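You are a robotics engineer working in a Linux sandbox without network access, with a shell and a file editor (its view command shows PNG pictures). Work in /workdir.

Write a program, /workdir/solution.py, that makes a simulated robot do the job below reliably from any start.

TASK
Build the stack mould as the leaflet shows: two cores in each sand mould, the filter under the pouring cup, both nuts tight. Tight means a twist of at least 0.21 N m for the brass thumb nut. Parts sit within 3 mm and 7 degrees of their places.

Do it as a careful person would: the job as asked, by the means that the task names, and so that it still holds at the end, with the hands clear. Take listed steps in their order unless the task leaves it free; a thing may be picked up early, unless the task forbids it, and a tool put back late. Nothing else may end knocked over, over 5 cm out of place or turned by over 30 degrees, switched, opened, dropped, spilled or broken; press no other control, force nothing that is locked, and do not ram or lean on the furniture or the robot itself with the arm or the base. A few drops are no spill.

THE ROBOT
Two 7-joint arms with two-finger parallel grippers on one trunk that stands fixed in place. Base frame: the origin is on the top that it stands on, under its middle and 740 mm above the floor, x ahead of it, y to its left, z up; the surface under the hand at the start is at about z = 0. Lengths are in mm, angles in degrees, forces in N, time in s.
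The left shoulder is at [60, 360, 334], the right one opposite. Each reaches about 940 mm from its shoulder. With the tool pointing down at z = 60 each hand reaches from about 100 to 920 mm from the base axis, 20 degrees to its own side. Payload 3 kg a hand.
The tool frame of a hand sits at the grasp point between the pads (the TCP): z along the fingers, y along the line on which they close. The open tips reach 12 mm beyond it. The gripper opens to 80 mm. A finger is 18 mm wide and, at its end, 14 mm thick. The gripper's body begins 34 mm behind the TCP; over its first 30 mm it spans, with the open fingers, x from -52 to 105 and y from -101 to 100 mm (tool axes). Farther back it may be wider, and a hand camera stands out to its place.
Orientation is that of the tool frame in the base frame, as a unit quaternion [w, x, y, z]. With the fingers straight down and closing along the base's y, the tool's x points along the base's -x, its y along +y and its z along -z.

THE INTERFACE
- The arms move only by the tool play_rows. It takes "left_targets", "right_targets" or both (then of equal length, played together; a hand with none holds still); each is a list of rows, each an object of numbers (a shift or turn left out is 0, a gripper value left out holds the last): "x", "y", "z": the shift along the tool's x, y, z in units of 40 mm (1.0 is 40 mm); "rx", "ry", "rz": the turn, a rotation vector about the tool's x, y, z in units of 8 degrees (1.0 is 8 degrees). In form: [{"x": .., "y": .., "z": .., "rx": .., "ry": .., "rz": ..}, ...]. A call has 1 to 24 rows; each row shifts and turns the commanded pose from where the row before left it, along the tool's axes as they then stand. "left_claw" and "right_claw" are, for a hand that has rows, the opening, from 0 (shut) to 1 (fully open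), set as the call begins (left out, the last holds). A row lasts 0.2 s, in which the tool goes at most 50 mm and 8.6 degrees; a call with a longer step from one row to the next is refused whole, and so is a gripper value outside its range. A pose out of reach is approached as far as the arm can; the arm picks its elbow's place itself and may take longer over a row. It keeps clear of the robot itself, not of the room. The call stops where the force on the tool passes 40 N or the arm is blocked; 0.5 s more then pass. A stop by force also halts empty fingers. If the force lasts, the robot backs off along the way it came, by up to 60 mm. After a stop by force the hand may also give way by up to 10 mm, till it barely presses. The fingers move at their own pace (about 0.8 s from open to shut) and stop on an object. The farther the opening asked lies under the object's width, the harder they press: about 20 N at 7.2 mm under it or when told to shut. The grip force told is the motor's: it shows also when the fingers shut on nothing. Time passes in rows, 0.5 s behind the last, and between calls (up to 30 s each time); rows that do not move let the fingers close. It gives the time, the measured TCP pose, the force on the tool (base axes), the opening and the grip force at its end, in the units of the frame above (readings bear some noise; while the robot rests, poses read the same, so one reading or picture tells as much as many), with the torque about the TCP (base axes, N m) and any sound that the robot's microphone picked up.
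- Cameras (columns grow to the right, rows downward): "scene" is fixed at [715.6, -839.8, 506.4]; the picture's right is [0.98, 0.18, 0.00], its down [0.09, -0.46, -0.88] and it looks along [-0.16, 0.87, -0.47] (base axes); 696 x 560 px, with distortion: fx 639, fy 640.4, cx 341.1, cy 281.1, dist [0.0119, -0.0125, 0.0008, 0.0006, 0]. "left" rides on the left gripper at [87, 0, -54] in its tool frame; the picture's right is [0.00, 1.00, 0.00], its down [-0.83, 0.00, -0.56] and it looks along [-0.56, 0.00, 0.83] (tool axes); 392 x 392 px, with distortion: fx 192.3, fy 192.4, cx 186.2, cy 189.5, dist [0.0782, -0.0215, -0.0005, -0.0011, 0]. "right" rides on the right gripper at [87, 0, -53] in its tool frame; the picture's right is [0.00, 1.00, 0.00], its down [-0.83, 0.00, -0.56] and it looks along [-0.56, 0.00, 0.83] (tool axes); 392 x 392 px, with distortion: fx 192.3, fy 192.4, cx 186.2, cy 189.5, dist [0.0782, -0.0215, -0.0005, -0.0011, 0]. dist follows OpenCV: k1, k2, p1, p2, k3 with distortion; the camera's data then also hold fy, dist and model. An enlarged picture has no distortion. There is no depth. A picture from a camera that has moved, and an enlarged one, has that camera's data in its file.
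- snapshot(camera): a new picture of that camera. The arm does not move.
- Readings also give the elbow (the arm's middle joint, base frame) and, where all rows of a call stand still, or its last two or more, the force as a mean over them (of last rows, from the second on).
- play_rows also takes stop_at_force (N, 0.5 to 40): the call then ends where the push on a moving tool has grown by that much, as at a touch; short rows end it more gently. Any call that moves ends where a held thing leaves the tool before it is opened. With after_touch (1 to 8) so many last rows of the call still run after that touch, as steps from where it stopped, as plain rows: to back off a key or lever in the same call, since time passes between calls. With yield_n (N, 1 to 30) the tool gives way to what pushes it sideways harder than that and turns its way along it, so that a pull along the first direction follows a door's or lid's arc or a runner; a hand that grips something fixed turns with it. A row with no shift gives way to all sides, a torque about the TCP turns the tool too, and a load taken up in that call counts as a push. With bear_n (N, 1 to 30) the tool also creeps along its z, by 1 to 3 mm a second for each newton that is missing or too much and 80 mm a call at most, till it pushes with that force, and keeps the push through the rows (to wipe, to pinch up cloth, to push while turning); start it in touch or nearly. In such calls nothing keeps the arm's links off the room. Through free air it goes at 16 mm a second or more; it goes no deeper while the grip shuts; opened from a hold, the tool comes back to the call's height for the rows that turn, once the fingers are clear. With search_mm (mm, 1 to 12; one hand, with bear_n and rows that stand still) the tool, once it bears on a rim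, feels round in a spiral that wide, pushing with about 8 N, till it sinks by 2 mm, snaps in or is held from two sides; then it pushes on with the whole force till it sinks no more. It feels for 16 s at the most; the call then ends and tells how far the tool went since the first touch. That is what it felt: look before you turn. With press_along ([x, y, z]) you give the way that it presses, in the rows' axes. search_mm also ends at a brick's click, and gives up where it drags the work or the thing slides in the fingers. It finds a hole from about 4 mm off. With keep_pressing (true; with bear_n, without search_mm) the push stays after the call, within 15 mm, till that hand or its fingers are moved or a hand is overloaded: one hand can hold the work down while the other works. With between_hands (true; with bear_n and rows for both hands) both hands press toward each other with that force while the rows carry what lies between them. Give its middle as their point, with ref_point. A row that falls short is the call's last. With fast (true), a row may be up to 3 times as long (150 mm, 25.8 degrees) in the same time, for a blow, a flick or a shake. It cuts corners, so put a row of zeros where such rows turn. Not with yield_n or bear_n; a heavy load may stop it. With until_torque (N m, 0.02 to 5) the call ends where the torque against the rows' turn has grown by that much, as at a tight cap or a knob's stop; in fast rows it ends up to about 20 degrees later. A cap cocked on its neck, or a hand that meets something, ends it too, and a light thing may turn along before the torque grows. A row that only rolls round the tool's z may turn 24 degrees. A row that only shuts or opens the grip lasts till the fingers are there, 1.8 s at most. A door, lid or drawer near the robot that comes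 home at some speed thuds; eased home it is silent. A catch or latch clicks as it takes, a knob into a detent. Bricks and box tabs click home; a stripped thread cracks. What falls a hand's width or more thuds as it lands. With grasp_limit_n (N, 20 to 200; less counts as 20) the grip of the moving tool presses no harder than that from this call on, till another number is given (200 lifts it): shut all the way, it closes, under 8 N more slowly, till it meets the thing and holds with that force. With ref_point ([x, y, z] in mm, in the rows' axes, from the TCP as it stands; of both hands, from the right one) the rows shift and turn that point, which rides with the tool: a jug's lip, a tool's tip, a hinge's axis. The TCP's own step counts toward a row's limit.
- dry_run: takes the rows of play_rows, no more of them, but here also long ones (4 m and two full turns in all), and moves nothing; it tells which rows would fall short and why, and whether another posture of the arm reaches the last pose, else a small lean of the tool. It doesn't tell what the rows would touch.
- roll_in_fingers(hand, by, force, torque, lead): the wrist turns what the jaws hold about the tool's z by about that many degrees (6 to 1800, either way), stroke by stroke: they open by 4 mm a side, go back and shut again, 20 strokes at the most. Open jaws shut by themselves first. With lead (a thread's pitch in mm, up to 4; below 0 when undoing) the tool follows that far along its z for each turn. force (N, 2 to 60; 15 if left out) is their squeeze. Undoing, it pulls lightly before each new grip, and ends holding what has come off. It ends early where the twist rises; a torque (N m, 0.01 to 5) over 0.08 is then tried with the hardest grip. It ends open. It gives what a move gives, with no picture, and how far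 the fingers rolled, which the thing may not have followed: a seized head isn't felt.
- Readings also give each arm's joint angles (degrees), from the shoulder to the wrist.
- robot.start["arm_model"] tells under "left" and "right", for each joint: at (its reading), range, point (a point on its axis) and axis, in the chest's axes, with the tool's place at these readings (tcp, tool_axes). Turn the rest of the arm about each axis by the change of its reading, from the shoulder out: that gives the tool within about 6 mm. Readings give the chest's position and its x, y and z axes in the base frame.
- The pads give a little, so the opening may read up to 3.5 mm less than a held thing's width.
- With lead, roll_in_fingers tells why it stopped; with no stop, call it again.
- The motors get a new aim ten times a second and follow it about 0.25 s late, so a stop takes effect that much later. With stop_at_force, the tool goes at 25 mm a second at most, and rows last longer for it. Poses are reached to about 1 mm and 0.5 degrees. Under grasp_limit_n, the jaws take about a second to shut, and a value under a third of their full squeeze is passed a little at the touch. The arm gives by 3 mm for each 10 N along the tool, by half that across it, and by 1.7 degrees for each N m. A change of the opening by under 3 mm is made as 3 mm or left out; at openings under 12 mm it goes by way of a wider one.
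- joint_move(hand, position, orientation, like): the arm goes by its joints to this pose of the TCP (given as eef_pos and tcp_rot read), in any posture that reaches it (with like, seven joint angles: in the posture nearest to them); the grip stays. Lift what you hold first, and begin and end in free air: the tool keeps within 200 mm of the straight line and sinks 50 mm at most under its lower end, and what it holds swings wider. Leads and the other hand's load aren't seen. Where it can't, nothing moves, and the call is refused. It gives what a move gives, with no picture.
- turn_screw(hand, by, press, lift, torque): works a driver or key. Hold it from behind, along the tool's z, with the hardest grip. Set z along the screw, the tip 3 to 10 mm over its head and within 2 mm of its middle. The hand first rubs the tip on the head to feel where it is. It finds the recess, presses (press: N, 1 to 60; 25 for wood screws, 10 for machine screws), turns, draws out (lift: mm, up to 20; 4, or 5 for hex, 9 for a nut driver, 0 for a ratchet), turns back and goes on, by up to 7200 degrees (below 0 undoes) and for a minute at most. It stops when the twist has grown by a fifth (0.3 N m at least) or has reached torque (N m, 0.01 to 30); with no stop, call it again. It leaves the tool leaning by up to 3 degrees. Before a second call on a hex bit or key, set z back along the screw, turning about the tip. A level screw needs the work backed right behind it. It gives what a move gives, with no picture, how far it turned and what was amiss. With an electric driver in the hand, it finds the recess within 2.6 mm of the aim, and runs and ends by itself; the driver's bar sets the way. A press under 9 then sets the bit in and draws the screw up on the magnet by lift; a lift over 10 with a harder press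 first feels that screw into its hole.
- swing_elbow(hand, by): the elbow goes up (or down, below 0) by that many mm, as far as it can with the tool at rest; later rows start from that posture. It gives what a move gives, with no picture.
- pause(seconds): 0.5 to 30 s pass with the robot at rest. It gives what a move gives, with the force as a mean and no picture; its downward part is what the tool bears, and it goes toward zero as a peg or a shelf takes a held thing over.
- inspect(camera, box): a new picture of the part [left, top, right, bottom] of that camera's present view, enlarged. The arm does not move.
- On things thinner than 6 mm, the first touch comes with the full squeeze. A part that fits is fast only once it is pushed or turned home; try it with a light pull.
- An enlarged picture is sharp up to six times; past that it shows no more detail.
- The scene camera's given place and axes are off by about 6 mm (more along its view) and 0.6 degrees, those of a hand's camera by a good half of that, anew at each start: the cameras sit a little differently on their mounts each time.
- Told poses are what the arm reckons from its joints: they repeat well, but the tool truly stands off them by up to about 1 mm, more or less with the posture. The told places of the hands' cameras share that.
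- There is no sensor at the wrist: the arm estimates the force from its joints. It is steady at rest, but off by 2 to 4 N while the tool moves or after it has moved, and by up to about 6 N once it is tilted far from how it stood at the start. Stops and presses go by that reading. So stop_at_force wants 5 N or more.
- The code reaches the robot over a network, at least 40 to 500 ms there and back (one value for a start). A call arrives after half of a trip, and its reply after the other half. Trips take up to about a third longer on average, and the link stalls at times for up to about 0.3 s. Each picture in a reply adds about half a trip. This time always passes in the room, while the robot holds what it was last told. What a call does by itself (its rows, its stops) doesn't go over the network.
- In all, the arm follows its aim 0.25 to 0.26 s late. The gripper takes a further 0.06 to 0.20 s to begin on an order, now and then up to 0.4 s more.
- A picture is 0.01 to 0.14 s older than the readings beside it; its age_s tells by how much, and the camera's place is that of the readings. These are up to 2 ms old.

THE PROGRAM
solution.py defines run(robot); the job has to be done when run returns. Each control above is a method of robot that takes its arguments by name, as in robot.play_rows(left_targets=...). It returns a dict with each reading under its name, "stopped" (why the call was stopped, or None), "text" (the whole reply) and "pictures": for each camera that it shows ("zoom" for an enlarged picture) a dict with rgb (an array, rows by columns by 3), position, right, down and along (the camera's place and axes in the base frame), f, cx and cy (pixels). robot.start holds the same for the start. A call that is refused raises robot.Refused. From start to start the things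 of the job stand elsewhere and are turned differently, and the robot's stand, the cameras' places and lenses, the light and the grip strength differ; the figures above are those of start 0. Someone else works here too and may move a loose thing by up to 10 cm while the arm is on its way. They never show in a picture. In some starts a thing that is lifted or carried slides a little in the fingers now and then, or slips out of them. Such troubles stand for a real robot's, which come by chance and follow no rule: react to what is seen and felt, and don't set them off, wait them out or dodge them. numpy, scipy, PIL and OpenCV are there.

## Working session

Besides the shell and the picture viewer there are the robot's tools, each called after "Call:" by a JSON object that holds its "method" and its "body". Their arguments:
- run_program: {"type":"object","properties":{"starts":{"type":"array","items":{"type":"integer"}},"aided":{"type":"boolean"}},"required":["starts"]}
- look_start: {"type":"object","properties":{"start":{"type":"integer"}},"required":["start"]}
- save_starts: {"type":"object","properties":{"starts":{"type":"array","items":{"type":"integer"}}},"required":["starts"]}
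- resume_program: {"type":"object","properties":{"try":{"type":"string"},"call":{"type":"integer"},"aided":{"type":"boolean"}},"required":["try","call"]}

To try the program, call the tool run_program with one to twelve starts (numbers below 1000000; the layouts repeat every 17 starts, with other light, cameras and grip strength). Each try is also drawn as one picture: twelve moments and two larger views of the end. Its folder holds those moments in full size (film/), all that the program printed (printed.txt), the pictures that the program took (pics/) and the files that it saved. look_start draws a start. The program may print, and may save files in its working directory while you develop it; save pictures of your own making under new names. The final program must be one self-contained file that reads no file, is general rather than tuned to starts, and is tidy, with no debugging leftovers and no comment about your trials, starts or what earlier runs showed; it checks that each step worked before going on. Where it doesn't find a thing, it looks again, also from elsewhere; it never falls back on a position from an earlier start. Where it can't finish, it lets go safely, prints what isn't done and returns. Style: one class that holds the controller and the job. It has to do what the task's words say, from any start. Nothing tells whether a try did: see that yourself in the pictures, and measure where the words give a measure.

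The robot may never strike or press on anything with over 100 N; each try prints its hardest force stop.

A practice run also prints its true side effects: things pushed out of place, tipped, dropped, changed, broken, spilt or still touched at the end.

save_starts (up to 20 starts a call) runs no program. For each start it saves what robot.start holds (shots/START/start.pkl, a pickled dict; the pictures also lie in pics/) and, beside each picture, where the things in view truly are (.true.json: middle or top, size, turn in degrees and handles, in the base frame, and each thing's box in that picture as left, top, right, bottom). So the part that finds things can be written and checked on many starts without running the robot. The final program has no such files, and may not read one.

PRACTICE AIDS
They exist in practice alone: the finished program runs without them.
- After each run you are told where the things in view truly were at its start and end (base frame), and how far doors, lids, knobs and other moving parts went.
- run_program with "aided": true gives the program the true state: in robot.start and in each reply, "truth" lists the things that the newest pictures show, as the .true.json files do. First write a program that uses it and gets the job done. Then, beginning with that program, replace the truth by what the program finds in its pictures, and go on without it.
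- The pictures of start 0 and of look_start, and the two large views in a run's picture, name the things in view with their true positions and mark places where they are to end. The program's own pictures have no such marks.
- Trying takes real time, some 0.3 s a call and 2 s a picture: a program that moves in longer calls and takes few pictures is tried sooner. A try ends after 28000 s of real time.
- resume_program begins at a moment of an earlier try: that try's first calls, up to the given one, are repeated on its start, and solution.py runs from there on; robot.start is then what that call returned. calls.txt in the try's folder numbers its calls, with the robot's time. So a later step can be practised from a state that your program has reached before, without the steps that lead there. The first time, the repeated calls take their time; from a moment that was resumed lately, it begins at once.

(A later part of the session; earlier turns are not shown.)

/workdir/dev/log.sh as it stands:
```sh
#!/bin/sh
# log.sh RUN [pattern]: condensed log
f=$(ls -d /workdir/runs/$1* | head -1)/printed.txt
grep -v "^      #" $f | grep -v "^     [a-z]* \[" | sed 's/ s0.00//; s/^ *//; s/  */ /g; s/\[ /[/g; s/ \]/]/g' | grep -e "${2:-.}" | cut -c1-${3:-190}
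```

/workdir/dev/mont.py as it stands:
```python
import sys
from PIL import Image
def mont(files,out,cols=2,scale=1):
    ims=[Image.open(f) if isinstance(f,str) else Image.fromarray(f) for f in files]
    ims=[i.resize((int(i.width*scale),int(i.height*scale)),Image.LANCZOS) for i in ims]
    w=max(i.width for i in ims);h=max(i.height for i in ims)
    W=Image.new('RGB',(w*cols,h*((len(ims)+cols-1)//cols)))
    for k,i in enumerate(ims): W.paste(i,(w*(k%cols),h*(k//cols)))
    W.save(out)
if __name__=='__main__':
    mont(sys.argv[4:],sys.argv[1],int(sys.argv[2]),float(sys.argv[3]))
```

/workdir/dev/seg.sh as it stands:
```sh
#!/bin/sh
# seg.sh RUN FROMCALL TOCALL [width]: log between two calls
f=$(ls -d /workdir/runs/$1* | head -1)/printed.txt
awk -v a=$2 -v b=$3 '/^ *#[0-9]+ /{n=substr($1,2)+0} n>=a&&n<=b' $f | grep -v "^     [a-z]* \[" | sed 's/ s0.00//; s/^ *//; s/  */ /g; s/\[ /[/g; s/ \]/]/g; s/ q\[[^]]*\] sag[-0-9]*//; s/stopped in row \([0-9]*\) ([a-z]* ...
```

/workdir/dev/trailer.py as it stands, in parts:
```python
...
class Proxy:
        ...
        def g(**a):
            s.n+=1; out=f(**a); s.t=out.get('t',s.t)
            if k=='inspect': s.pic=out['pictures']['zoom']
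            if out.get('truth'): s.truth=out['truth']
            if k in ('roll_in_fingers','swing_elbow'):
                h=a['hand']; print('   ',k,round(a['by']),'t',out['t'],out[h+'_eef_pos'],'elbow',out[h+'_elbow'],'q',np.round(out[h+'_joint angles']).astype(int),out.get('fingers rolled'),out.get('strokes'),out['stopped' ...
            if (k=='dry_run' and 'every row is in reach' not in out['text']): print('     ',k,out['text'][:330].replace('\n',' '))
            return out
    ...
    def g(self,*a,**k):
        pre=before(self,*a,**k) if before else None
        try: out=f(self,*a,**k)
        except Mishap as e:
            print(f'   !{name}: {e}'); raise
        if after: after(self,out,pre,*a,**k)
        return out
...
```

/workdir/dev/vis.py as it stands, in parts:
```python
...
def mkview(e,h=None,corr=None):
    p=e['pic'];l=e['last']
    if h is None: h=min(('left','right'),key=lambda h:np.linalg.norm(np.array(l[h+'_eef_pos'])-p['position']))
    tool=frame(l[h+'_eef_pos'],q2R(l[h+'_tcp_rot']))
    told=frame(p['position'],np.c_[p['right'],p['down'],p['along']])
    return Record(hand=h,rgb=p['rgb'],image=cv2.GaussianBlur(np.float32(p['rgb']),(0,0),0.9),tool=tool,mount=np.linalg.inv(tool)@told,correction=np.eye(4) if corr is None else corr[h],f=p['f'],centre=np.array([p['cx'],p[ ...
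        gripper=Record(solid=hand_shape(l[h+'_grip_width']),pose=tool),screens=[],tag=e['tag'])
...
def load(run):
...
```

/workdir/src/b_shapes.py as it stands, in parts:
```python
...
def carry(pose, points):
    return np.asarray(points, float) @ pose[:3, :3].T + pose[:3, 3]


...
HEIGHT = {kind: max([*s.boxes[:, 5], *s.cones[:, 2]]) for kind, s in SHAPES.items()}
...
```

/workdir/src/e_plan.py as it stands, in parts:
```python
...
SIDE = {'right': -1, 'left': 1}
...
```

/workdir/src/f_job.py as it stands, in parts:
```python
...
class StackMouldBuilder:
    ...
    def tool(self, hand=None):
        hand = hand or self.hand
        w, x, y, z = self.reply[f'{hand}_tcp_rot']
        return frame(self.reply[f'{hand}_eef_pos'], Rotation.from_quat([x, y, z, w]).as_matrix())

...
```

```bash
cd /workdir; dev/seg.sh 030_start40 193 232 165| grep -v "confirm\|holder"
```

```text
#195 t381 r n25 [397.8 -470.9 327.6] e[-2.2 -0.9 -2.4] r0.3 F[0 0 -0] w27.7 g0.0 
PLAN 0.3s mould [465.8 231.7 22.7] yaw 0.0 lean 0.1 s0.96 left final True c4.5 [457.8 230.5 35.2] tw 63 tilt -0 roll 10 -> [499.3 32.6 71.8] tw -5 tilt 0 roll 10
#197 t386 l n14 [498 32.4 274] e[-1.3 -0.2 0] r0.3 F[0 -1 -1] w67.9 g0.1 
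#199 t388 l n4 [496.9 32.6 224.2] e[-1.1 0.2 0.2] r0.0 F[-1 0 -0] w67.9 g0.0 
#201 t394 l n20 [458.2 231 110.2] e[0.4 0.5 0.2] r0.2 F[-0 0 -0] w67.9 g0.0 
#203 t396 l n4 [456.8 230.7 66.5] e[-0.2 0.3 0.3] r0.1 F[0 0 1] w67.9 g0.2 
#205 t399 l n4 [457.8 230.7 54.6] e[0.7 0.3 0.2] r0.3 F[-0 -1 1] w67.9 g0.0 
#206 t402 l n7 [457 230 37.1] e[-0.1 -0.4 0.6] r0.3 F[-1 0 0] w67.9 g0.0 
#207 t403 l n1 [457 230.3 37.2] e[0 0.3 0.1] r0.0 F[-1 1 -0] w57.7 g28.6 
#208 t405 l n3 [456.9 230.3 53.6] e[-0.1 0 0.4] r0.1 F[-0 -0 -4] w57.7 g29.0 
#209 t410 l n19 [501.3 32.9 243.5] e[0.9 -0.2 0.4] r0.4 F[0 -0 -4] w56.9 g26.6 
held v87 turn 2.8 shift [-0.22 -0.48 0.93] sup [0.81] mould [503.5 24.6 229.1] yaw -86.3 lean 2.6 | true [503.0, 25.0, 229.0] 94.0 3
#211 t412 l n4 [501.9 33.6 229.9] e[0.6 0.2 -0.3] r0.2 F[1 0 -4] w56.9 g26.8 
#212 t413 l n1 [501.9 33.4 225.6] e[0.6 0 -0.1] r0.2 F[1 -1 -4] w56.9 g26.3 
#213 t416 l n6 [501.2 33.5 215.4] e[-0.1 0.1 0.2] r0.2 F[-0 -1 -5] w56.9 g26.6 
held v88 turn 0.6 shift [0.02 0.07 0.06] sup [0.81] mould [502.9 25.1 200.8] yaw -86.6 lean 0.9 | true [503.0, 25.0, 201.0] 93.0 1
ledge 149 r0 True h142.2
#215 t418 l n3 [501.2 33.6 198.7] e[-0.2 0.2 -0.5] r0.3 F[1 -0 -5] w56.9 g26.2 
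#216 t420 l n6 [501.3 33.3 196] e[-0.1 -0.1 7.3] r0.2 F[1 0 -3] w56.9 g26.3 r4 TOUCH 
held v89 turn 0.2 shift [0 0.01 -0.04] sup [0.8] mould [503.1 25 181.6] yaw -86.6 lean 0.5 | true [503.0, 25.0, 182.0] 93.0 1
#218 t422 l n3 [501.2 33.4 197.8] e[-0.2 0 0.3] r0.2 F[1 -1 -4] w56.9 g26.6 
#219 t423 l n1 [501.6 33.5 198.9] e[0.2 0.1 -0.3] r0.2 F[-0 -0 -4] w56.9 g26.4 
ledge 122.5 r0 False h125.8
#220 t424 l n1 [501.5 33.5 198.8] e[0.1 0.1 -0.4] r0.2 F[0 -0 -4] w56.9 g26.5 
#221 t430 l n24 [501.2 32.7 193.1] e[-0.5 0.3 0.4] r0.1 F[-2 -1 -5] w56.6 g26.3 
#222 t432 l n3 [501.3 32.7 189.5] e[-0.1 -0.7 0.8] r0.2 F[-0 -1 -5] w56.6 g26.6 
held v90 turn 0.2 shift [0.03 -0.02 0.07] sup [0.79] mould [502.9 24.4 174.9] yaw -86.6 lean 0.4 | true [503.0, 25.0, 175.0] 93.0 1
ledge 122.5 r1 True h116.3
#224 t438 l n13 [501.1 33.5 85.8] e[-0.4 0.1 -0.9] r0.2 F[-4 0 -3] w56.6 g26.0 
#225 t440 l n6 [500.9 33.7 79.6] e[-0.6 0.3 3.4] r0.2 F[-2 -1 -3] w56.6 g25.9 r6 TOUCH 
held v91 turn 0.9 shift [0.01 0.16 0.12] sup [0.76] mould [502.7 25.3 64.9] yaw -86.6 lean 1.1 | true [502.0, 25.0, 65.0] 93.0 1
#227 t442 l n3 [501.1 32.9 80.5] e[-0.4 -0.6 -0.6] r0.7 F[-6 -2 -5] w56.6 g25.7 
#228 t444 l n2 [500.9 33.5 85.4] e[-0.6 0 -1.4] r0.7 F[-8 -2 -8] w56.6 g26.3 
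ledge 10.0 r0 False h12.2
#229 t445 l n1 [500.6 33.3 86.3] e[-0.9 -0.2 -0.5] r0.7 F[-8 -1 -8] w56.6 g25.8 
#230 t448 l n24 [500.7 33.9 85.9] e[-1.1 1.4 5.6] r0.6 F[-2 -1 -3] w56.6 g26.4 r10 TOUCH 
held v92 turn 0.0 shift [-0.02 -0.03 0.05] sup [0.75] mould [502.4 25.8 71.3] yaw -86.3 lean 0.5 | true [502.0, 26.0, 71.0] 94.0 1
#232 t450 l n3 [500.3 33.7 87.1] e[-1.3 0.2 -0.3] r0.4 F[-5 -1 -3] w56.6 g25.4 
```

```bash
cd /workdir; cat > dev/held.py <<'EOF'
exec(open('/workdir/dev/vis.py').read())
np.set_printoptions(suppress=True,precision=1)
for r in sys.argv[1:]:
    V,L=pickle.load(open(glob.glob(f'/workdir/runs/{r}*/views.pkl')[0],'rb')); print('==',r); n={}; seen=set()
    for kind,ids,p0,p1,sup,oth,held in L:
        if not held or ids[0] in seen: continue
        seen.add(ids[0]); n[kind]=n.get(kind,0)+1
        rv=np.degrees(Rotation.from_matrix(p1[:3,:3]@p0[:3,:3].T).as_rotvec()); c=lambda p:carry(p,(0,0,HEIGHT[kind]/2))
        roll=np.degrees(np.arcsin(p1[1,2])); pit=np.degrees(np.arcsin(p1[0,2]))
        if norm(rv)>1.2 or norm(c(p1)-c(p0))>1.1: print(kind,'v',ids[0],'n',V[ids[0]]['n'],'rot',rv,'shift',c(p1)-c(p0),f'roll {roll:.1f} pitch {pit:.1f} w',V[ids[0]]['width'],sup.round(2))
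    print(n)
EOF
python dev/held.py 027 030_start38 030_start40 030_start41; for s in 38 40 41; do grep -o "w5[5-8].[0-9] g[0-9.]*" runs/030_start$s/printed.txt | sort | uniq -c | sort -rn | head -3; done
```

```text
== 027
core v 52 n 128 rot [ 0.  -1.6  0. ] shift [-0.7  0.4  0.1] roll 0.1 pitch 15.6 w 14.6 [0.5]
core v 57 n 150 rot [ 0.  -1.5  0. ] shift [-0.8  0.4 -0.1] roll 0.0 pitch 15.5 w 14.6 [0.4]
core v 97 n 306 rot [ 0.  -1.4  0. ] shift [-0.7 -0.  -0. ] roll 0.0 pitch 22.4 w 14.9 [0.6]
core v 102 n 326 rot [ 0.1 -2.   0. ] shift [-0.3  0.   0.1] roll 0.1 pitch 23.0 w 14.9 [0.6]
core v 121 n 396 rot [ 0.  -1.7  0. ] shift [-0.5  0.   0.3] roll 0.0 pitch 15.7 w 14.9 [0.7]
{'mould': 15, 'core': 8, 'cover': 4, 'filter': 1, 'plate': 3, 'collar': 2, 'nut': 1}
== 030_start38
core v 60 n 160 rot [ 0.1 -1.4  0. ] shift [-0.5 -0.4 -0.1] roll 0.1 pitch 15.4 w 14.6 [0.6]
mould v 66 n 182 rot [-3.5  0.2  0. ] shift [-0.  -0.1  1.5] roll 6.5 pitch -0.2 w 56.8 [0.8]
core v 153 n 379 rot [-0.  -1.3 -0. ] shift [-0.7  0.3 -0. ] roll -0.0 pitch 15.3 w 14.8 [0.6]
core v 193 n 470 rot [ 0.1 -1.7  0. ] shift [-0.4 -0.4  0.1] roll 0.1 pitch 15.7 w 14.6 [0.6]
core v 207 n 520 rot [ 0.  -1.5  0. ] shift [-0.3  0.2  0.2] roll 0.0 pitch 22.5 w 14.8 [0.6]
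core v 212 n 541 rot [-0.  -1.6 -0. ] shift [0.2 0.2 0.3] roll -0.0 pitch 15.6 w 14.4 [0.7]
core v 234 n 626 rot [ 0.  -1.3  0. ] shift [0.2 0.2 0.5] roll 0.0 pitch 22.3 w 14.8 [0.6]
{'mould': 17, 'core': 9, 'cover': 4, 'filter': 1, 'plate': 4, 'collar': 3, 'nut': 1}
== 030_start40
core v 76 n 167 rot [ 0.1 -1.3  0. ] shift [-0.3  0.3  0.2] roll 0.1 pitch 15.3 w 14.8 [0.7]
mould v 87 n 210 rot [-2.8 -0.  -0. ] shift [-0.2 -0.5  0.9] roll 7.2 pitch 0.0 w 56.9 [0.8]
core v 277 n 647 rot [ 0.2 -1.3  0. ] shift [-0.2  0.2  0.2] roll 0.2 pitch 15.3 w 14.8 [0.6]
core v 311 n 771 rot [ 0.  -1.2  0. ] shift [-0.3  0.4  0.3] roll 0.0 pitch 15.2 w 14.4 [0.6]
cover v 327 n 836 rot [0.4 3.3 0.3] shift [ 0.2 -0.1  1.1] roll 0.1 pitch -3.5 w 55.8 [0.8]
nut v 394 n 1023 rot [-0.1  0.7  0. ] shift [ 0.4 -0.3  2.3] roll -0.1 pitch -0.7 w 27.7 [0.7]
nut v 400 n 1050 rot [-0.1  0.1  0. ] shift [-1.1 -0.3 -0.7] roll -0.1 pitch -0.1 w 27.7 [0.7]
{'mould': 28, 'core': 9, 'cover': 5, 'filter': 1, 'plate': 3, 'collar': 2, 'nut': 2, 'cup': 1}
== 030_start41
mould v 48 n 111 rot [-0.3 -0.6  0.1] shift [-1.2 -0.5 -0.7] roll 9.7 pitch 0.6 w 57.7 [0.8]
core v 92 n 216 rot [-0.1 -1.7 -0. ] shift [-0.8 -0.3 -0.2] roll -0.1 pitch 15.7 w 14.5 [0.6]
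core v 97 n 236 rot [-0. -2. -0.] shift [-1.2 -0.4 -0.3] roll -0.0 pitch 16.0 w 14.7 [0.5]
core v 99 n 245 rot [-0.   1.3 -0. ] shift [ 0.3 -0.  -0.1] roll -0.1 pitch 14.9 w 14.7 [0.7]
mould v 143 n 348 rot [-2.8 -3.3 -0.6] shift [-0.7  0.2 -0.3] roll 6.2 pitch 4.7 w 56.8 [0.7]
mould v 144 n 352 rot [-1.2 -2.1 -0.2] shift [-0.2  0.2 -0.1] roll 5.0 pitch 6.8 w 56.6 [0.7]
mould v 147 n 367 rot [-0.6  1.2  0.2] shift [ 0.1 -0.1  0.5] roll 3.1 pitch 6.1 w 56.1 [0.7]
mould v 148 n 369 rot [-1.6  0.3 -0.3] shift [-0.1  0.2  1. ] roll 1.5 pitch 5.7 w 55.9 [0.7]
mould v 187 n 452 rot [-3.1 -0.3 -0. ] shift [-0.1  0.   1.5] roll 6.9 pitch 0.9 w 57.0 [0.8]
mould v 240 n 596 rot [-1.6 -0.9 -0.1] shift [-0.5  0.1  0.1] roll 6.5 pitch 1.7 w 57.0 [0.7]
mould v 241 n 601 rot [0.3 1.7 0.3] shift [-0.2 -0.   1.3] roll 6.7 pitch 0.0 w 57.0 [0.8]
core v 247 n 625 rot [-0.1 -1.7 -0. ] shift [-0.7 -0.4  0.1] roll -0.1 pitch 15.7 w 14.5 [0.6]
core v 301 n 773 rot [-0.  -1.6 -0. ] shift [-0.6 -0.3 -0.1] roll -0.0 pitch 15.6 w 14.5 [0.6]
core v 306 n 793 rot [0.1 1.  0. ] shift [ 0.7 -0.2  1.1] roll 0.1 pitch 20.0 w 14.7 [0.3]
core v 307 n 797 rot [-0.   1.3 -0. ] shift [ 0.4 -0.1 -0.3] roll -0.2 pitch 21.3 w 14.7 [0.7]
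{'mould': 36, 'core': 13}
      8 w57.8 g32.9
      7 w57.8 g32.8
      7 w57.8 g32.7
      6 w55.8 g28.7
      5 w57.7 g29.1
      5 w57.7 g28.8
      7 w56.8 g17.7
      6 w57.7 g19.7
      6 w56.8 g17.9
```

```bash
cd /workdir; dev/seg.sh 030_start41 107 128 150| grep -v "confirm\|holder"; echo ...;  dev/seg.sh 030_start41 189 201 150 | grep -v "^#"; echo ...; dev/seg.sh 030_start41 332 372 150| grep -v "confirm\|holder"
```

```text
#107 t172 r n7 [472.8 -100.3 37.1] e[-0.3 0.6 0.7] r0.4 F[0 1 -0] w68.1 g0.1 
#108 t174 r n1 [473 -100 36.7] e[0.2 0.3 -0.4] r0.0 F[-1 -0 -4] w57.7 g20.1 
#109 t176 r n3 [472.6 -100.4 52.6] e[-0.4 -0.4 -0.1] r0.2 F[-1 0 -5] w57.7 g20.0 
#110 t179 r n15 [461.1 64.8 243.4] e[-0 -1 0.5] r0.2 F[-0 0 -4] w57.7 g20.2 
held v48 turn 0.7 shift [-1.16 -0.52 -0.71] sup [0.77] mould [452.5 65.1 230.9] yaw -12.0 lean 0.3 | true [453.0, 65.0, 231.0] 168.0 1
#112 t181 r n4 [462.4 65.4 229] e[0.4 0.5 0.6] r0.4 F[-1 1 -3] w57.7 g19.8 
#113 t182 r n1 [461.5 65.2 223.4] e[-0.5 0.3 -0.5] r0.5 F[0 -0 -3] w57.7 g19.1 
#114 t184 r n6 [462 64.9 213.5] e[0 0 0.1] r0.4 F[-2 2 -3] w57.7 g19.4 
held v49 turn 0.4 shift [-0.03 -0.03 -0.05] sup [0.77] mould [453.6 65.1 200.9] yaw -12.2 lean 0.2 | true [454.0, 65.0, 201.0] 168.0 0
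ledge 177 r0 True h170.2
#116 t186 r n3 [462 65.1 197.2] e[0.1 0.2 -0.2] r0.5 F[-1 1 -5] w57.7 g19.9 
#117 t187 r n6 [462.2 65.1 193.9] e[0.3 0.2 7] r0.4 F[-0 1 -3] w57.7 g20.0 r5 TOUCH 
held v50 turn 0.3 shift [-0.02 0.07 0] sup [0.76] mould [453.4 64.8 181.6] yaw -12.1 lean 0.4 | true [454.0, 65.0, 181.0] 168.0 1
#119 t189 r n3 [461.8 64.8 194.7] e[-0.1 -0.1 -0.8] r0.2 F[1 0 -4] w57.7 g20.5 
#120 t189 r n1 [461.7 64.9 198.3] e[-0.2 0 0.9] r0.3 F[-0 1 -4] w57.7 g19.9 
ledge 150.5 r0 False h154.9
#121 t190 r n1 [461.7 64.8 197] e[-0.2 -0.1 -0.4] r0.2 F[0 2 -3] w57.7 g20.3 
#122 t196 r n24 [461.6 64.9 191.4] e[-0.6 1 0.5] r0.3 F[-3 4 -4] w57.5 g19.2 
#123 t197 r n3 [462 65 187.4] e[0.1 0.1 0.5] r0.2 F[-3 4 -2] w57.5 g19.5 
held v51 turn 0.7 shift [-0.08 -0.07 -0.04] sup [0.76] mould [453.4 65.2 175.1] yaw -12.0 lean 0.4 | true [454.0, 65.0, 175.0] 168.0 1
ledge 150.5 r1 True h144.0
#125 t200 r n18 [462.3 65.7 141.3] e[0.4 0.9 93.8] r0.6 F[0 5 -4] w57.0 g18.6 r7 TOUCH 
#126 t202 r n12 [462.8 65.6 125.7] e[0.9 0.8 78.2] r0.2 F[1 4 -6] w56.8 g18.5 r4 TOUCH 
#127 t203 r n10 [462.7 65.7 116.2] e[0.8 0.9 68.7] r0.2 F[-0 4 -5] w56.8 g17.8 r3 TOUCH 
#128 t206 r n51 [462.6 65.5 109] e[0.7 0.7 68] r0.2 F[1 6 -6] w56.8 g17.9 r8 TOUCH 
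...
study v84 True core [690.6 -114.5 13.1] yaw 1.9 lean 7.0 s0.46 -> core [688.9 -114.6 11.9] yaw -0.3 lean 0.1 s0.54 | true [689.0, -115.0, 12.0] -147.0
SURVEY missing ['mould'] t 305.6
STEP 1 mould 0 call 190 t 306 real 497
study v88 True mould [453.6 65.7 31] yaw -12.2 lean 0.0 -> mould [453.9 66.5 31.6] yaw -12.2 lean 0.3 s0.71 | true [453.0, 66.0, 31.0] 168.0 0
seated v88 True mould [453.9 66.5 31.6] yaw -12.2 lean 0.0 s0.71 off [0.3 0.8 0.6] sup [0.7 0.72 0.69] | true [453.0, 66.0, 31.0] 168.0 0
STEP 2 core -37 call 201 t 324 real 522
...
#332 t519 r n13 [461.3 64.9 243.5] e[-0.3 -0 0.3] r0.2 F[-0 0 -4] w57.7 g19.7 
held v139 turn 0.3 shift [-0.8 -0.59 -0.35] sup [0.76] mould [452.5 64.8 230.2] yaw -12.3 lean 0.2 | true [453.0, 65.0, 230.0] 168.0 1
#334 t521 r n4 [461.8 64.1 228.6] e[-0.4 -0 -0.4] r0.5 F[0 0 -4] w57.7 g19.6 
#335 t522 r n1 [461.9 63.5 224.3] e[-0.3 -0.6 -0.2] r0.4 F[1 0 -4] w57.7 g20.5 
#336 t524 r n6 [462 64.3 213.8] e[-0.2 0.2 -0.2] r0.1 F[0 1 -4] w57.7 g20.4 
held v140 turn 0.1 shift [-0.02 -0.01 -0.03] sup [0.77] mould [453.3 64.4 200.8] yaw -12.1 lean 0.2 | true [453.0, 64.0, 201.0] 168.0 1
ledge 149 r0 True h141.8
#338 t525 r n2 [462.3 64.3 198.3] e[0.1 0.2 0.3] r0.1 F[0 -0 -3] w57.7 g19.7 
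#339 t527 r n7 [462.3 64.1 194.7] e[0.1 0 7.2] r0.1 F[0 2 -2] w57.5 g20.1 r6 TOUCH 
held v141 turn 0.4 shift [-0.03 0 -0.03] sup [0.75] mould [453.6 64.1 181.5] yaw -12.2 lean 0.3 | true [454.0, 64.0, 182.0] 168.0 1
#341 t528 r n3 [462 64.2 196.2] e[-0.1 0.1 -0.1] r0.2 F[-0 2 -4] w57.5 g19.6 
#342 t529 r n1 [462.1 64.1 198.3] e[-0 0 0.3] r0.2 F[1 0 -4] w57.5 g19.6 
ledge 122.5 r0 False h126.3
#343 t530 r n1 [462.1 64.1 198.2] e[-0 0 0.2] r0.2 F[1 0 -3] w57.5 g20.2 
#344 t536 r n24 [462.1 64.1 191.8] e[-0.3 1 0.3] r0.5 F[-1 4 -4] w57.5 g19.5 
#345 t537 r n3 [462.1 64.1 188] e[-0 0 0.5] r0.4 F[1 4 -2] w57.5 g19.7 
held v142 turn 0.9 shift [-0.09 -0 -0.01] sup [0.76] mould [453.4 64.5 174.8] yaw -12.2 lean 0.3 | true [454.0, 64.0, 175.0] 168.0 1
ledge 122.5 r1 True h115.9
#347 t541 r n13 [461.9 65.3 114.1] e[-0.1 1.3 28.4] r0.6 F[1 6 -7] w56.8 g17.8 r11 TOUCH 
held v143 turn 4.4 shift [-0.69 0.22 -0.28] sup [0.71] mould [452.8 65.4 102.2] yaw -12.2 lean 4.3 | true [453.0, 66.0, 102.0] 168.0 5
#349 t543 r n4 [461.4 64.4 118.5] e[-0.5 0.8 2.2] r0.3 F[0 9 -7] w56.8 g17.7 
#350 t544 r n1 [461.4 64.2 118.8] e[-0.5 0.6 0.3] r0.4 F[1 11 -7] w56.8 g17.3 
ledge 10.0 r0 False h46.3
#351 t545 r n5 [461.7 64.3 116.1] e[-0.2 0.7 30.2] r0.4 F[0 0 -4] w56.6 g17.6 r2 TOUCH 
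held v144 turn 2.4 shift [-0.23 0.16 -0.08] sup [0.71] mould [453.1 64.6 102.7] yaw -12.1 lean 2.0 | true [453.0, 65.0, 102.0] 168.0 2
#353 t547 r n3 [462.2 63.7 117.6] e[0.6 0.2 -0.3] r0.9 F[0 1 -4] w56.6 g17.5 
#354 t547 r n1 [462.3 63.7 117.8] e[0.7 0.2 0.1] r0.7 F[6 1 -4] w56.6 g17.3 
ledge 10.0 r1 False h45.2
#355 t549 r n4 [462.7 63.8 117.8] e[1.1 0.3 31.6] r0.3 F[4 2 -4] w56.4 g17.6 r2 TOUCH 
held v145 turn 1.0 shift [-1.02 0.16 0.09] sup [0.72] mould [453.6 64.6 103.8] yaw -12.1 lean 1.2 | true [454.0, 65.0, 104.0] 168.0 2
#357 t550 r n3 [462.5 63 118.3] e[-0.1 -0.2 -1] r0.3 F[4 1 -5] w56.4 g17.5 
#358 t551 r n1 [462.5 63 118.4] e[-0.1 -0.2 0.1] r0.2 F[4 2 -5] w56.4 g17.3 
ledge 10.0 r1.5 False h45.6
#359 t552 r n5 [462.9 63.3 115.2] e[0.3 0.1 28.8] r0.2 F[2 1 -4] w56.1 g17.0 r3 TOUCH 
held v146 turn 0.7 shift [-0.81 0.09 0.03] sup [0.64] mould [453.1 64.2 101.1] yaw -12.1 lean 0.3 | true [453.0, 64.0, 101.0] 168.0 1
#361 t554 r n3 [463 63.2 115.4] e[-0.2 0.1 -1.4] r0.4 F[5 2 -7] w56.1 g16.8 
#362 t555 r n1 [463.1 63.2 115.3] e[-0.1 0.1 -0.2] r0.4 F[4 1 -5] w56.1 g16.4 
ledge 10.0 r2 False h42.3
#363 t556 r n3 [463.2 63 115.7] e[-0 -0.1 -1.2] r0.4 F[5 4 -7] w56.1 g17.4 
#365 t564 r n31 [461 64.9 238.7] e[-2.2 1.8 0.6] r1.0 F[-0 1 -5] w56.1 g17.1 
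insert False
#366 t565 r n5 [461.5 63.8 245] e[-1.7 0.7 0.9] r0.7 F[-1 0 -3] w56.1 g16.9 
held v147 turn 1.4 shift [0.14 -0.09 0.51] sup [0.73] mould [452.3 64.7 230] yaw -12.2 lean 2.3 | true [452.0, 65.0, 230.0] 168.0 2
!insert: the mould has turned too far in the fingers
!attempt: the mould has turned too far in the fingers
Trying again: the mould has turned too far in the fingers
#368 t569 r n13 [474.7 -190.2 68.3] e[-1.3 0.3 0] r0.4 F[0 -0 -4] w55.9 g16.5 
held v148 turn 1.7 shift [-0.09 0.18 0.97] sup [0.67] mould [464.7 -191.3 52.8] yaw -0.1 lean 1.3 | true [465.0, -191.0, 53.0] 180.0 2
#370 t571 r n6 [475.5 -190.1 43.1] e[-0.5 0.4 -0.2] r0.5 F[1 0 -2] w55.9 g16.1 
#371 t572 r n5 [475.9 -190.1 40.1] e[-0.1 0.4 3.3] r0.3 F[-1 -0 -4] w55.9 g16.7 r4 TOUCH 
#372 t574 r n1 [476 -190.1 40.1] e[0.1 0 0] r0.2 F[-1 -1 -0] w68.1 g0.1 
```

```bash
cd /workdir; cat dev/show.py; dev/log.sh 030_start41 "holder.*base" 130 | head -12; python dev/show.py 030_start41 135 136 139 142
```

```text
"""show.py RUN ids... : last fit(s) drawn on each view"""
exec(open('/workdir/dev/vis.py').read())
view,L,V=load(sys.argv[1]); ims=[]
for i in sys.argv[2:]:
    raw=i.endswith('r'); i=int(i.rstrip('r')); v=view(i); last={}
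    for l in L:
        if i in l[1]: last[(l[0],l[6])]=l
    T=[(part(k,(v.tool if it else np.eye(4))@l[3]),[part(*o) for o in l[5]],it) for (k,it),l in last.items()] if not raw else []
    im=cv2.resize(v.rgb,None,fx=1.25,fy=1.25,interpolation=cv2.INTER_CUBIC)
    for t,oth,it in T:
        w=view(i)
        if it: w.screens=[]
        e=find_edges(t,w,oth,1.)
        if e is None: continue
        s=(e.strength*np.exp(-0.5*(e.where/np.maximum(0.26*e.scale,0.7)[:,None])**2)).sum(1)
        for u,k in zip(e.pixels,s): cv2.circle(im,tuple(np.int32(((u+0.5)*1.25-0.5)*16)),16,(0,255,0) if k>0.4 else (255,0,0),-1,cv2.LINE_AA,4)
    cv2.putText(im,str(i),(5,22),0,0.7,(255,255,0),2); ims.append(im)
mont(ims,'/tmp/m.png',min(4,len(ims)),1)
holder v44 base [453. 66.3 97.1] yaw 168.1 lean 0.0 s0.58 moved [-0.51 -0.13 0.1] sup [0.7] | true [453.0, 66.0, 97.0] -12.0 0
holder v45 base [453. 66.2 97.] yaw 168.1 lean 0.0 s0.58 moved [0.02 -0.12 -0.14] sup [0.65 0.78] | true [453.0, 66.0, 97.0] -12.0
holder v101 base [452.9 66.1 97.5] yaw 167.8 lean 0.0 s0.47 moved [-0.67 0.45 0.58] sup [0.76] | true [453.0, 66.0, 97.0] -12.0 0
holder v102 base [452.7 66.1 97.6] yaw 167.8 lean 0.0 s0.47 moved [-0.22 -0.03 0.04] sup [0.75 0.68] | true [453.0, 66.0, 97.0] -1
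holder v135 base [452.9 65.5 97.2] yaw 167.9 lean 0.0 s0.53 moved [-0.41 -0.41 -0.4] sup [0.67] | true [453.0, 66.0, 97.0] -12.0 0
holder v136 base [452.8 65.5 97.] yaw 167.9 lean 0.0 s0.53 moved [-0.11 0.01 -0.21] sup [0.65 0.73] | true [453.0, 66.0, 97.0] -12
holder v182 base [452.7 65.1 97.2] yaw 167.7 lean 0.0 s0.49 moved [-0.57 -0.07 0.22] sup [0.69] | true [453.0, 65.0, 97.0] -12.0 0
holder v183 base [452.6 65.1 97.] yaw 167.7 lean 0.0 s0.49 moved [-0.01 -0. -0.21] sup [0.68 0.72] | true [453.0, 65.0, 97.0] -12.
holder v231 base [452.6 64.9 97.1] yaw 167.7 lean 0.0 s0.53 moved [-1.04 -0.47 0.12] sup [0.66] | true [453.0, 65.0, 97.0] -12.0 0
holder v232 base [452.7 64.9 97.2] yaw 167.7 lean 0.0 s0.53 moved [0.09 0. 0.09] sup [0.66 0.71] | true [453.0, 65.0, 97.0] -12.0 
holder v288 base [452.1 64.9 97.2] yaw 167.7 lean 0.0 s0.61 moved [-1.28 -0.25 0.06] sup [0.74] | true [453.0, 65.0, 97.0] -12.0 0
holder v289 base [451.9 64.9 97.6] yaw 167.7 lean 0.0 s0.61 moved [-0.23 0.01 0.36] sup [0.76 0.7] | true [453.0, 65.0, 97.0] -12.
```

View /tmp/m.png

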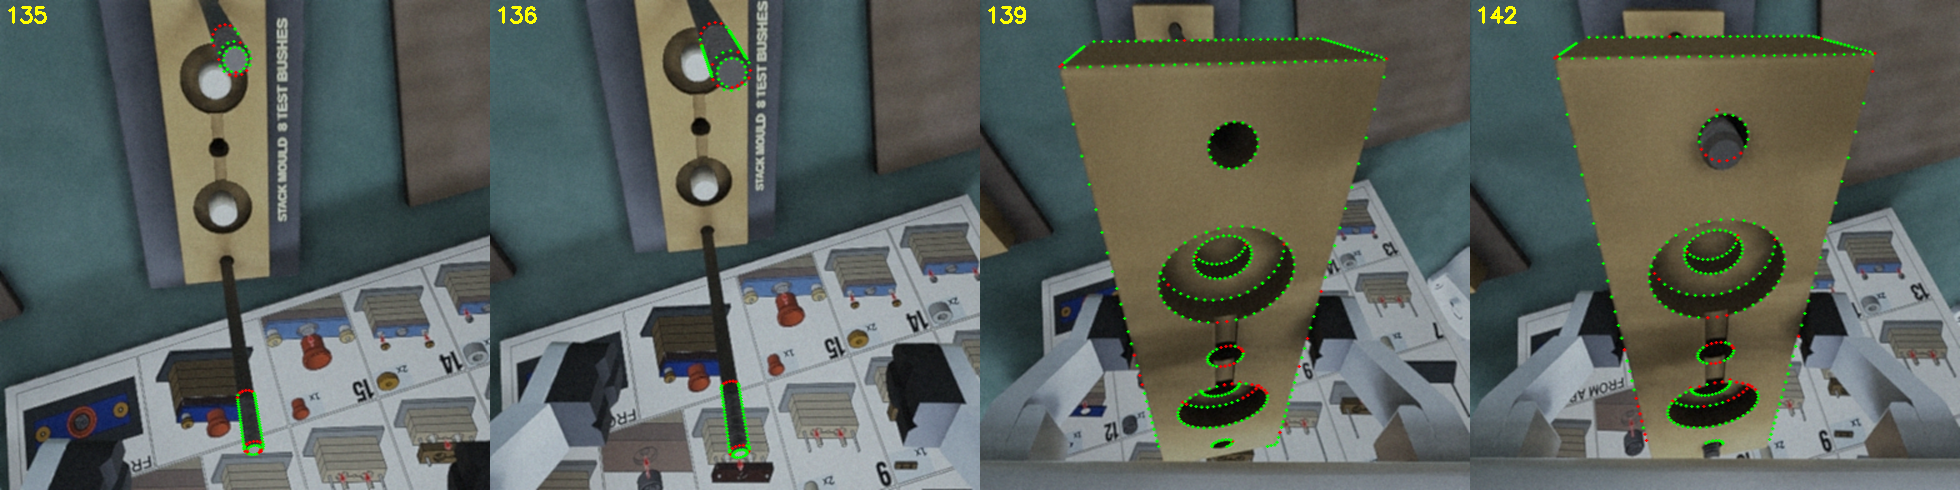

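```bash
cd /workdir; cat > /tmp/a.py <<'EOF'
exec(open('/workdir/dev/vis.py').read())
import re
np.set_printoptions(suppress=True,precision=2)
for r in ('027','030_start38','030_start40','030_start41'):
    d=glob.glob(f'/workdir/runs/{r}*')[0]; V,L=pickle.load(open(d+'/views.pkl','rb'))
    P={int(m[1]):(m[2],np.array(m[3].split(),float)) for m in re.finditer(r'#(\d+) t\d+ (\w) n\d+ \[([^\]]*)\]',open(d+'/printed.txt').read())}
    for h in 'lr':
        X=np.array([carry(inv(v['tool']),P[v['n']-1][1]) for v in V if v['n']-1 in P and v['hand'][0]==h==P[v['n']-1][0]])
        print(r,h,len(X),'reading in the frame of the picture',np.median(X,0),X.std(0),[v['mount'][:3,3] for v in V if v['hand'][0]==h][0])
EOF
python /tmp/a.py; python - <<'EOF'
import pickle,numpy as np
S=pickle.load(open('/workdir/shots/7/start.pkl','rb'))
print({k:v for k,v in S['pictures']['right'].items() if k!='rgb'}); print(S['right_eef_pos'],S['right_tcp_rot'])
EOF
ls runs/030_start41/pics | head -5; cat $(ls runs/030_start41/pics/*.json | head -1)
```

```text
027 l 91 reading in the frame of the picture [-0.31 -0.44  0.29] [0.34 0.24 0.19] [ 86.1  -0.1 -53.9]
027 r 55 reading in the frame of the picture [ 0.15 -0.2   0.08] [0.26 0.4  0.19] [ 88.8  -0.5 -52.6]
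030_start38 l 128 reading in the frame of the picture [-0.1   0.02 -0.03] [0.3  0.38 0.21] [ 86.3   -0.45 -54.5 ]
030_start38 r 104 reading in the frame of the picture [ 0.22  0.21 -0.21] [0.44 0.35 0.29] [ 87.19   0.47 -54.37]
030_start40 l 114 reading in the frame of the picture [-0.1  -0.56 -0.23] [0.37 0.41 0.19] [ 86.2  -0.5 -54.5]
030_start40 r 129 reading in the frame of the picture [ 0.72 -0.18 -0.05] [0.39 0.3  0.2 ] [ 87.4   0.1 -54.1]
030_start41 l 85 reading in the frame of the picture [-0.34 -0.03 -0.04] [0.39 0.29 0.24] [ 86.4   0.5 -54.3]
030_start41 r 183 reading in the frame of the picture [-0.66 -0.58 -0.03] [0.42 0.45 0.32] [ 86.3  -0.8 -53.9]
{'position': array([ 456.1, -136.1,  346.2]), 'right': array([2.e-03, 1.e+00, 2.e-04]), 'down': array([ 0.8272, -0.0018,  0.562 ]), 'along': array([ 0.562 , -0.001 , -0.8272]), 'f': 192.3, 'cx': 186.2, 'cy': 189.5, 'fy': 192.4, 'dist': array([ 0.0782, -0.0215, -0.0005, -0.0011,  0.    ]), 'model': 'radial', 'age_s': 0.087}
[543.3, -136.3, 292.0] [0.0, 0.001, 1.0, 0.0]
000_left.json
000_left.png
000_right.json
000_right.png
000_scene.json
{"position": [463.3, 386.7, 344.2], "right": [-0.0009, 1.0, -0.0003], "down": [0.8259, 0.0009, 0.5638], "along": [0.5638, 0.0003, -0.8259], "f": 192.3, "cx": 186.2, "cy": 189.5, "fy": 192.4, "dist": [0.0782, -0.0215, -0.0005, -0.0011, 0], "model": "radial", "age_s": 0.118}
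```

```bash
cd /workdir; cat > /tmp/a.py <<'EOF'
exec(open('/workdir/dev/vis.py').read())
import re
np.set_printoptions(suppress=True,precision=2)
for r in ('027','030_start38','030_start40','030_start41'):
    d=glob.glob(f'/workdir/runs/{r}*')[0]; V,L=pickle.load(open(d+'/views.pkl','rb'))
    P={int(m[1]):(m[2],np.array(m[4].split(),float),np.array(m[5].split(),float),int(m[3])) for m in re.finditer(r'#(\d+) t\d+ (\w) n(\d+) \[([^\]]*)\] e\[([^\]]*)\].*sag-?\d+  $|#(\d+) t\d+ xxx',open(d+'/printed.txt').read().replace('w79','w79') if r!='027' else re.sub(r'(g[\d.]+)  \n',r'\1 sag0  \n',open(d+'/printed.txt').read()),re.M)}
    for h in 'lr':
        A=np.array([(v['tool'][:3,:3].T@(v['tool'][:3,3]-P[v['n']-1][1]+P[v['n']-1][2]),v['tool'][:3,:3].T@P[v['n']-1][2]) for v in V if v['n']-1 in P and v['hand'][0]==h==P[v['n']-1][0] and P[v['n']-1][3]<7])
        a,b=A[:,0],A[:,1]
        print(r,h,len(A),'pic-aim',a.std(0),'read-aim',b.std(0),'pic-read',(a-b).std(0),'mean read-aim',b.mean(0))
EOF
python /tmp/a.py
```

```text
027 l 46 pic-aim [0.43 0.35 0.42] read-aim [0.43 0.33 0.41] pic-read [0.33 0.17 0.17] mean read-aim [0.05 0.02 0.14]
027 r 25 pic-aim [0.38 0.65 0.44] read-aim [0.43 0.44 0.41] pic-read [0.27 0.36 0.15] mean read-aim [-0.07  0.06  0.29]
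030_start38 l 37 pic-aim [0.39 0.56 0.45] read-aim [0.3  0.44 0.44] pic-read [0.3  0.44 0.21] mean read-aim [ 0.08 -0.15 -0.02]
030_start38 r 35 pic-aim [0.62 0.37 0.44] read-aim [0.41 0.38 0.35] pic-read [0.43 0.34 0.33] mean read-aim [-0.03 -0.05  0.11]
030_start40 l 45 pic-aim [0.45 0.56 0.43] read-aim [0.34 0.46 0.45] pic-read [0.36 0.42 0.17] mean read-aim [ 0.01  0.02 -0.02]
030_start40 r 52 pic-aim [0.43 0.48 0.39] read-aim [0.38 0.41 0.42] pic-read [0.35 0.29 0.21] mean read-aim [ 0.01  0.09 -0.07]
030_start41 l 15 pic-aim [0.38 0.34 0.43] read-aim [0.35 0.4  0.42] pic-read [0.37 0.21 0.18] mean read-aim [ 0.07 -0.16  0.04]
030_start41 r 46 pic-aim [0.5  0.56 0.52] read-aim [0.45 0.4  0.5 ] pic-read [0.38 0.49 0.28] mean read-aim [ 0.02 -0.07  0.02]
```

```bash
cd /workdir; cat > /tmp/a.py <<'EOF'
exec(open('/workdir/dev/vis.py').read())
import re
np.set_printoptions(suppress=True,precision=2)
for r in ('027','030_start38','030_start40','030_start41'):
    d=glob.glob(f'/workdir/runs/{r}*')[0]; V,L=pickle.load(open(d+'/views.pkl','rb'))
    P={int(m[1]):(m[2],np.array(m[3].split(),float)) for m in re.finditer(r'#(\d+) t\d+ (\w) n\d+ \[([^\]]*)\]',open(d+'/printed.txt').read())}
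    for h in 'lr':
        W=[(v['tool'],P[v['n']-1][1]-v['tool'][:3,3]) for v in V if v['n']-1 in P and v['hand'][0]==h==P[v['n']-1][0]]
        A=np.vstack([np.c_[np.eye(3),T[:3,:3]] for T,_ in W]); y=np.concatenate([e for _,e in W])
        x=np.linalg.lstsq(A,y,rcond=None)[0]
        print(r,h,len(W),'base',x[:3],'tool',x[3:],'res',(y-A@x).reshape(-1,3).std(0))
        if r=='030_start41' and h=='r':
            for v in V[135:150]:
                if v['n']-1 in P: print(v['n'],P[v['n']-1][1],P[v['n']-1][1]-v['tool'][:3,3])
EOF
python /tmp/a.py
```

```text
027 l 91 base [-0.39 -0.08 -0.59] tool [-0.43 -0.19 -0.28] res [0.15 0.18 0.19]
027 r 55 base [ 0.24  0.37 -0.36] tool [ 0.38 -0.49 -0.24] res [0.17 0.17 0.17]
030_start38 l 128 base [-0.23  0.49 -0.77] tool [-0.18 -0.3  -0.82] res [0.17 0.18 0.21]
030_start38 r 104 base [ 0.59 -0.13 -0.8 ] tool [ 0.73  0.48 -0.91] res [0.2  0.21 0.21]
030_start40 l 114 base [-0.3   0.51 -0.69] tool [-0.45 -0.51 -0.94] res [0.19 0.2  0.18]
030_start40 r 129 base [ 0.47 -0.16 -0.57] tool [ 0.81  0.12 -0.59] res [0.18 0.19 0.18]
030_start41 l 85 base [-0.33 -0.52 -0.56] tool [-0.39  0.49 -0.64] res [0.2  0.18 0.22]
030_start41 r 183 base [-0.35  0.47 -0.6 ] tool [-0.4  -0.7  -0.58] res [0.16 0.19 0.27]
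321 [461.5  64.6 274.4] [-0.67  1.35  0.21]
323 [461.2  64.6 224.2] [-0.68  1.31  0.03]
325 [ 474.5 -188.3  109.8] [-0.88  1.67 -0.15]
327 [ 473.6 -188.6   65. ] [-0.7   1.54 -0.17]
333 [461.3  64.9 243.5] [-0.54  1.42  0.25]
337 [462.   64.3 213.8] [-0.67  1.25 -0.1 ]
340 [462.3  64.1 194.7] [-0.65  1.35  0.16]
346 [462.1  64.1 188. ] [-0.63  1.02  0.02]
348 [461.9  65.3 114.1] [-0.82  1.33 -0.95]
352 [461.7  64.3 116.1] [-0.62  1.42 -0.1 ]
356 [462.7  63.8 117.8] [-0.68  1.12  0.15]
360 [462.9  63.3 115.2] [-0.63  1.42  0.03]
367 [461.5  63.8 245. ] [-0.78  1.4   0.25]
369 [ 474.7 -190.2   68.3] [-0.83  1.29  0.17]
```

```bash
cd /workdir; cat > /tmp/a.py <<'EOF'
exec(open('/workdir/dev/vis.py').read())
np.set_printoptions(suppress=True,precision=2)
for d in sorted(glob.glob('/workdir/runs/*/log.pkl')):
    try:
        E=[e for e in pickle.load(open(d,'rb')) if isinstance(e,dict) and 'pic' in e]
        W=[mkview(e) for e in E]
    except Exception as x: continue
    for h in SIDE:
        w=list({tuple(v.tool[:3,3]):v for v in W if v.hand==h}.values())
        if len(w)<5: continue
        M=Rotation.from_matrix([v.mount[:3,:3] for v in w]).mean()
        y=np.array([np.degrees((Rotation.from_matrix(v.mount[:3,:3])*M.inv()).as_rotvec()) for v in w])
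        spread=np.degrees((Rotation.from_matrix([v.tool[:3,:3] for v in w])*Rotation.from_matrix([v.tool[:3,:3] for v in w]).mean().inv()).magnitude()).max()
        if spread<40: continue
        A=np.vstack([np.c_[v.tool[:3,:3].T,np.eye(3)] for v in w]); x=np.linalg.lstsq(A,y.ravel(),rcond=0.05)[0]
        print(d[14:25],h,len(w),'spread',spread.round(),'sd',y.std(0),'base',x[:3],'res',(y.ravel()-A@x).reshape(-1,3).std(0))
EOF
python /tmp/a.py | head -20
```

```text
010_start7/ right 5 spread 78.0 sd [0.04 0.04 0.03] base [ 0.   -0.01  0.  ] res [0.04 0.04 0.03]
011_start7/ right 6 spread 96.0 sd [0.04 0.04 0.04] base [-0.05 -0.   -0.  ] res [0.03 0.03 0.04]
015_start21 right 8 spread 118.0 sd [0.08 0.14 0.06] base [0.03 0.09 0.14] res [0.07 0.1  0.07]
015_start21 left 12 spread 116.0 sd [0.06 0.06 0.05] base [ 0.01  0.04 -0.  ] res [0.05 0.05 0.05]
```

```bash
cd /workdir; for s in 38 40 41; do echo == $s; dev/seg.sh 030_start$s 0 2000 140 | grep -B2 -A4 "^!play: the .* not in" | grep "^#\|!play"; done; echo; dev/seg.sh 030_start41 690 694 | grep "PLAN"; dev/seg.sh 030_start41 630 634 | grep PLAN;  awk '/STEP 6 core 37 call 631/{f=1} f&&/^     core/{print} /call 691/{exit}' runs/030_start41/printed.txt;  dev/seg.sh 030_start40 897 964 | grep "PLAN\|study"
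```

```text
== 38
#261 t507 l n1 [455.7 279.9 36.1] e[-0.5 0.1 0] r0.4 F[-3 -0 1] w57.8 g32.9 
#262 t508 l n3 [455.5 279.8 52.5] e[-0.2 -0.1 0.4] r0.1 F[0 -0 -4] w57.8 g32.8 
!play: the mould is not in the fingers
#264 t512 l n1 [487 196.5 192.1] e[0 0 -0.1] r0.0 F[-2 -2 -0] w68.4 g0.1 
#393 t738 r n1 [638.9 -202.4 39.5] e[0 0 0] r0.0 F[-2 2 2] w14.8 g16.9 
#394 t740 r n3 [639.1 -202 55.4] e[0.2 0.4 -0.1] r0.0 F[-1 1 0] w14.8 g19.5 
!play: the core is not in the fingers
#396 t743 r n1 [599 -27.4 176.9] e[0 -0.2 -0.3] r0.0 F[-0 1 2] w27.9 g0.0 
#802 t1620 l n1 [637.1 512.9 25.3] e[-0.2 0 0.2] r0.2 F[-1 3 1] w27.4 g15.3 
#803 t1622 l n2 [637.2 512.6 41.2] e[0.1 -0.3 -0.1] r0.1 F[-1 -0 -3] w27.4 g20.1 
!play: the nut is not in the fingers
#805 t1625 l n1 [610.2 500.6 104.9] e[0.3 0.1 0] r0.2 F[-0 0 1] w42.4 g0.0 
#806 t1627 l n3 [609.6 500.5 164.6] e[-0.6 -0.1 -0.3] r0.1 F[-1 3 1] w42.4 g0.0 
== 40
#910 t1646 l n1 [593.1 385.2 24.2] e[-0.1 0.1 -0.2] r0.0 F[-1 -1 -0] w21.1 g15.3 
#911 t1648 l n3 [593 384.9 39.7] e[-0.1 -0.3 -0.5] r0.0 F[-1 -1 0] w21.1 g17.8 
!play: the collar is not in the fingers
#913 t1651 l n1 [572.3 279.7 112.7] e[0.3 0 0] r0.2 F[-2 -1 -1] w33.9 g0.1 
== 41
#128 t206 r n51 [462.6 65.5 109] e[0.7 0.7 68] r0.2 F[1 6 -6] w56.8 g17.9 r8 TOUCH 
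#129 t207 r n3 [462.1 65.1 110.5] e[0.2 0.3 -0] r0.3 F[3 10 -8] w56.8 g17.3 
!play: the mould is not in the fingers
#131 t211 r n1 [461.3 62 148.8] e[0 0.1 0] r0.2 F[0 1 0] w67.6 g0.2 
#267 t427 l n1 [457.3 281.3 36.4] e[0 0 0.1] r0.1 F[2 1 1] w58.0 g20.0 
#268 t428 l n3 [457 281.5 53.3] e[-0.3 0.2 0.9] r0.0 F[1 -0 -1] w58.2 g0.1 
!play: the mould is not in the fingers
#270 t430 l n1 [456.1 281.1 58.8] e[-0.1 0 -0.1] r0.0 F[-0 -0 0] w67.9 g0.0 
#639 t985 r n1 [603.5 -222.2 39.3] e[0 0 0.1] r0.5 F[0 0 -0] w14.7 g19.6 
#640 t986 r n3 [603.1 -222.4 54.9] e[-0.4 -0.2 -0.4] r0.0 F[-1 1 -2] w14.7 g20.0 
!play: the core is not in the fingers
#642 t990 r n1 [535.4 -58.4 175.9] e[0 -0.1 -0.3] r0.0 F[0 -0 -0] w28.1 g0.0 

PLAN 1.7s core [554.5 -100.7 22] yaw -0.0 lean 0.0 s0.56 right final True c2.9 [553.8 -99.7 39.3] tw 53 tilt 14 roll 0 -> [488.9 56.7 89.4] tw 36 tilt 14 roll 0
PLAN 1.5s core [606.2 -222.7 22] yaw -0.0 lean 0.0 s0.71 right final True c2.9 [605.5 -221.8 39.3] tw 67 tilt 14 roll -0 -> [488.1 56.5 89.4] tw 43 tilt 14 roll 0
     core [419.   73.7  43.5] yaw -12.2 lean 0.0 s0.00
     core [491.6  56.7  42.2] yaw -12.1 lean 0.0 s0.00
     core [417.1  71.2  71.8] yaw -12.5 lean 0.0 s0.00
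     core [ 554.5 -100.7   22. ] yaw -0.0 lean 0.0 s0.56
     core [ 574.4 -336.3   12. ] yaw 0.0 lean 0.0 s0.61
     core [ 590.6 -268.2   22. ] yaw 0.0 lean 0.0 s0.58
     core [ 614.9 -321.4   22. ] yaw 0.0 lean 0.0 s0.61
PLAN 0.9s collar [594.1 386.2 16] yaw -0.0 lean 0.0 s0.81 left final True c2.4 [594.1 386.2 24] tw -12 tilt 0 roll -0 -> [506.8 -49.5 175.4] tw 31 tilt 0 roll 0
study v374 True nut [670 425.1 19.8] yaw -3.7 lean 4.1 s0.64 -> nut [669.3 424.8 18.2] yaw -7.3 lean 0.2 s0.80 
study v377 True nut [648.9 365.2 20.1] yaw -0.8 lean 3.9 s0.55 -> nut [648.2 364.8 18] yaw -8.5 lean 0.2 s0.79 
PLAN 1.2s collar [585.3 338.1 16.1] yaw -0.0 lean 0.0 s0.74 left final True c2.2 [584.5 339.2 26.1] tw -7 tilt -16 roll -0 -> [505.9 -48.9 177.1] tw 31 tilt -16 roll 0
```

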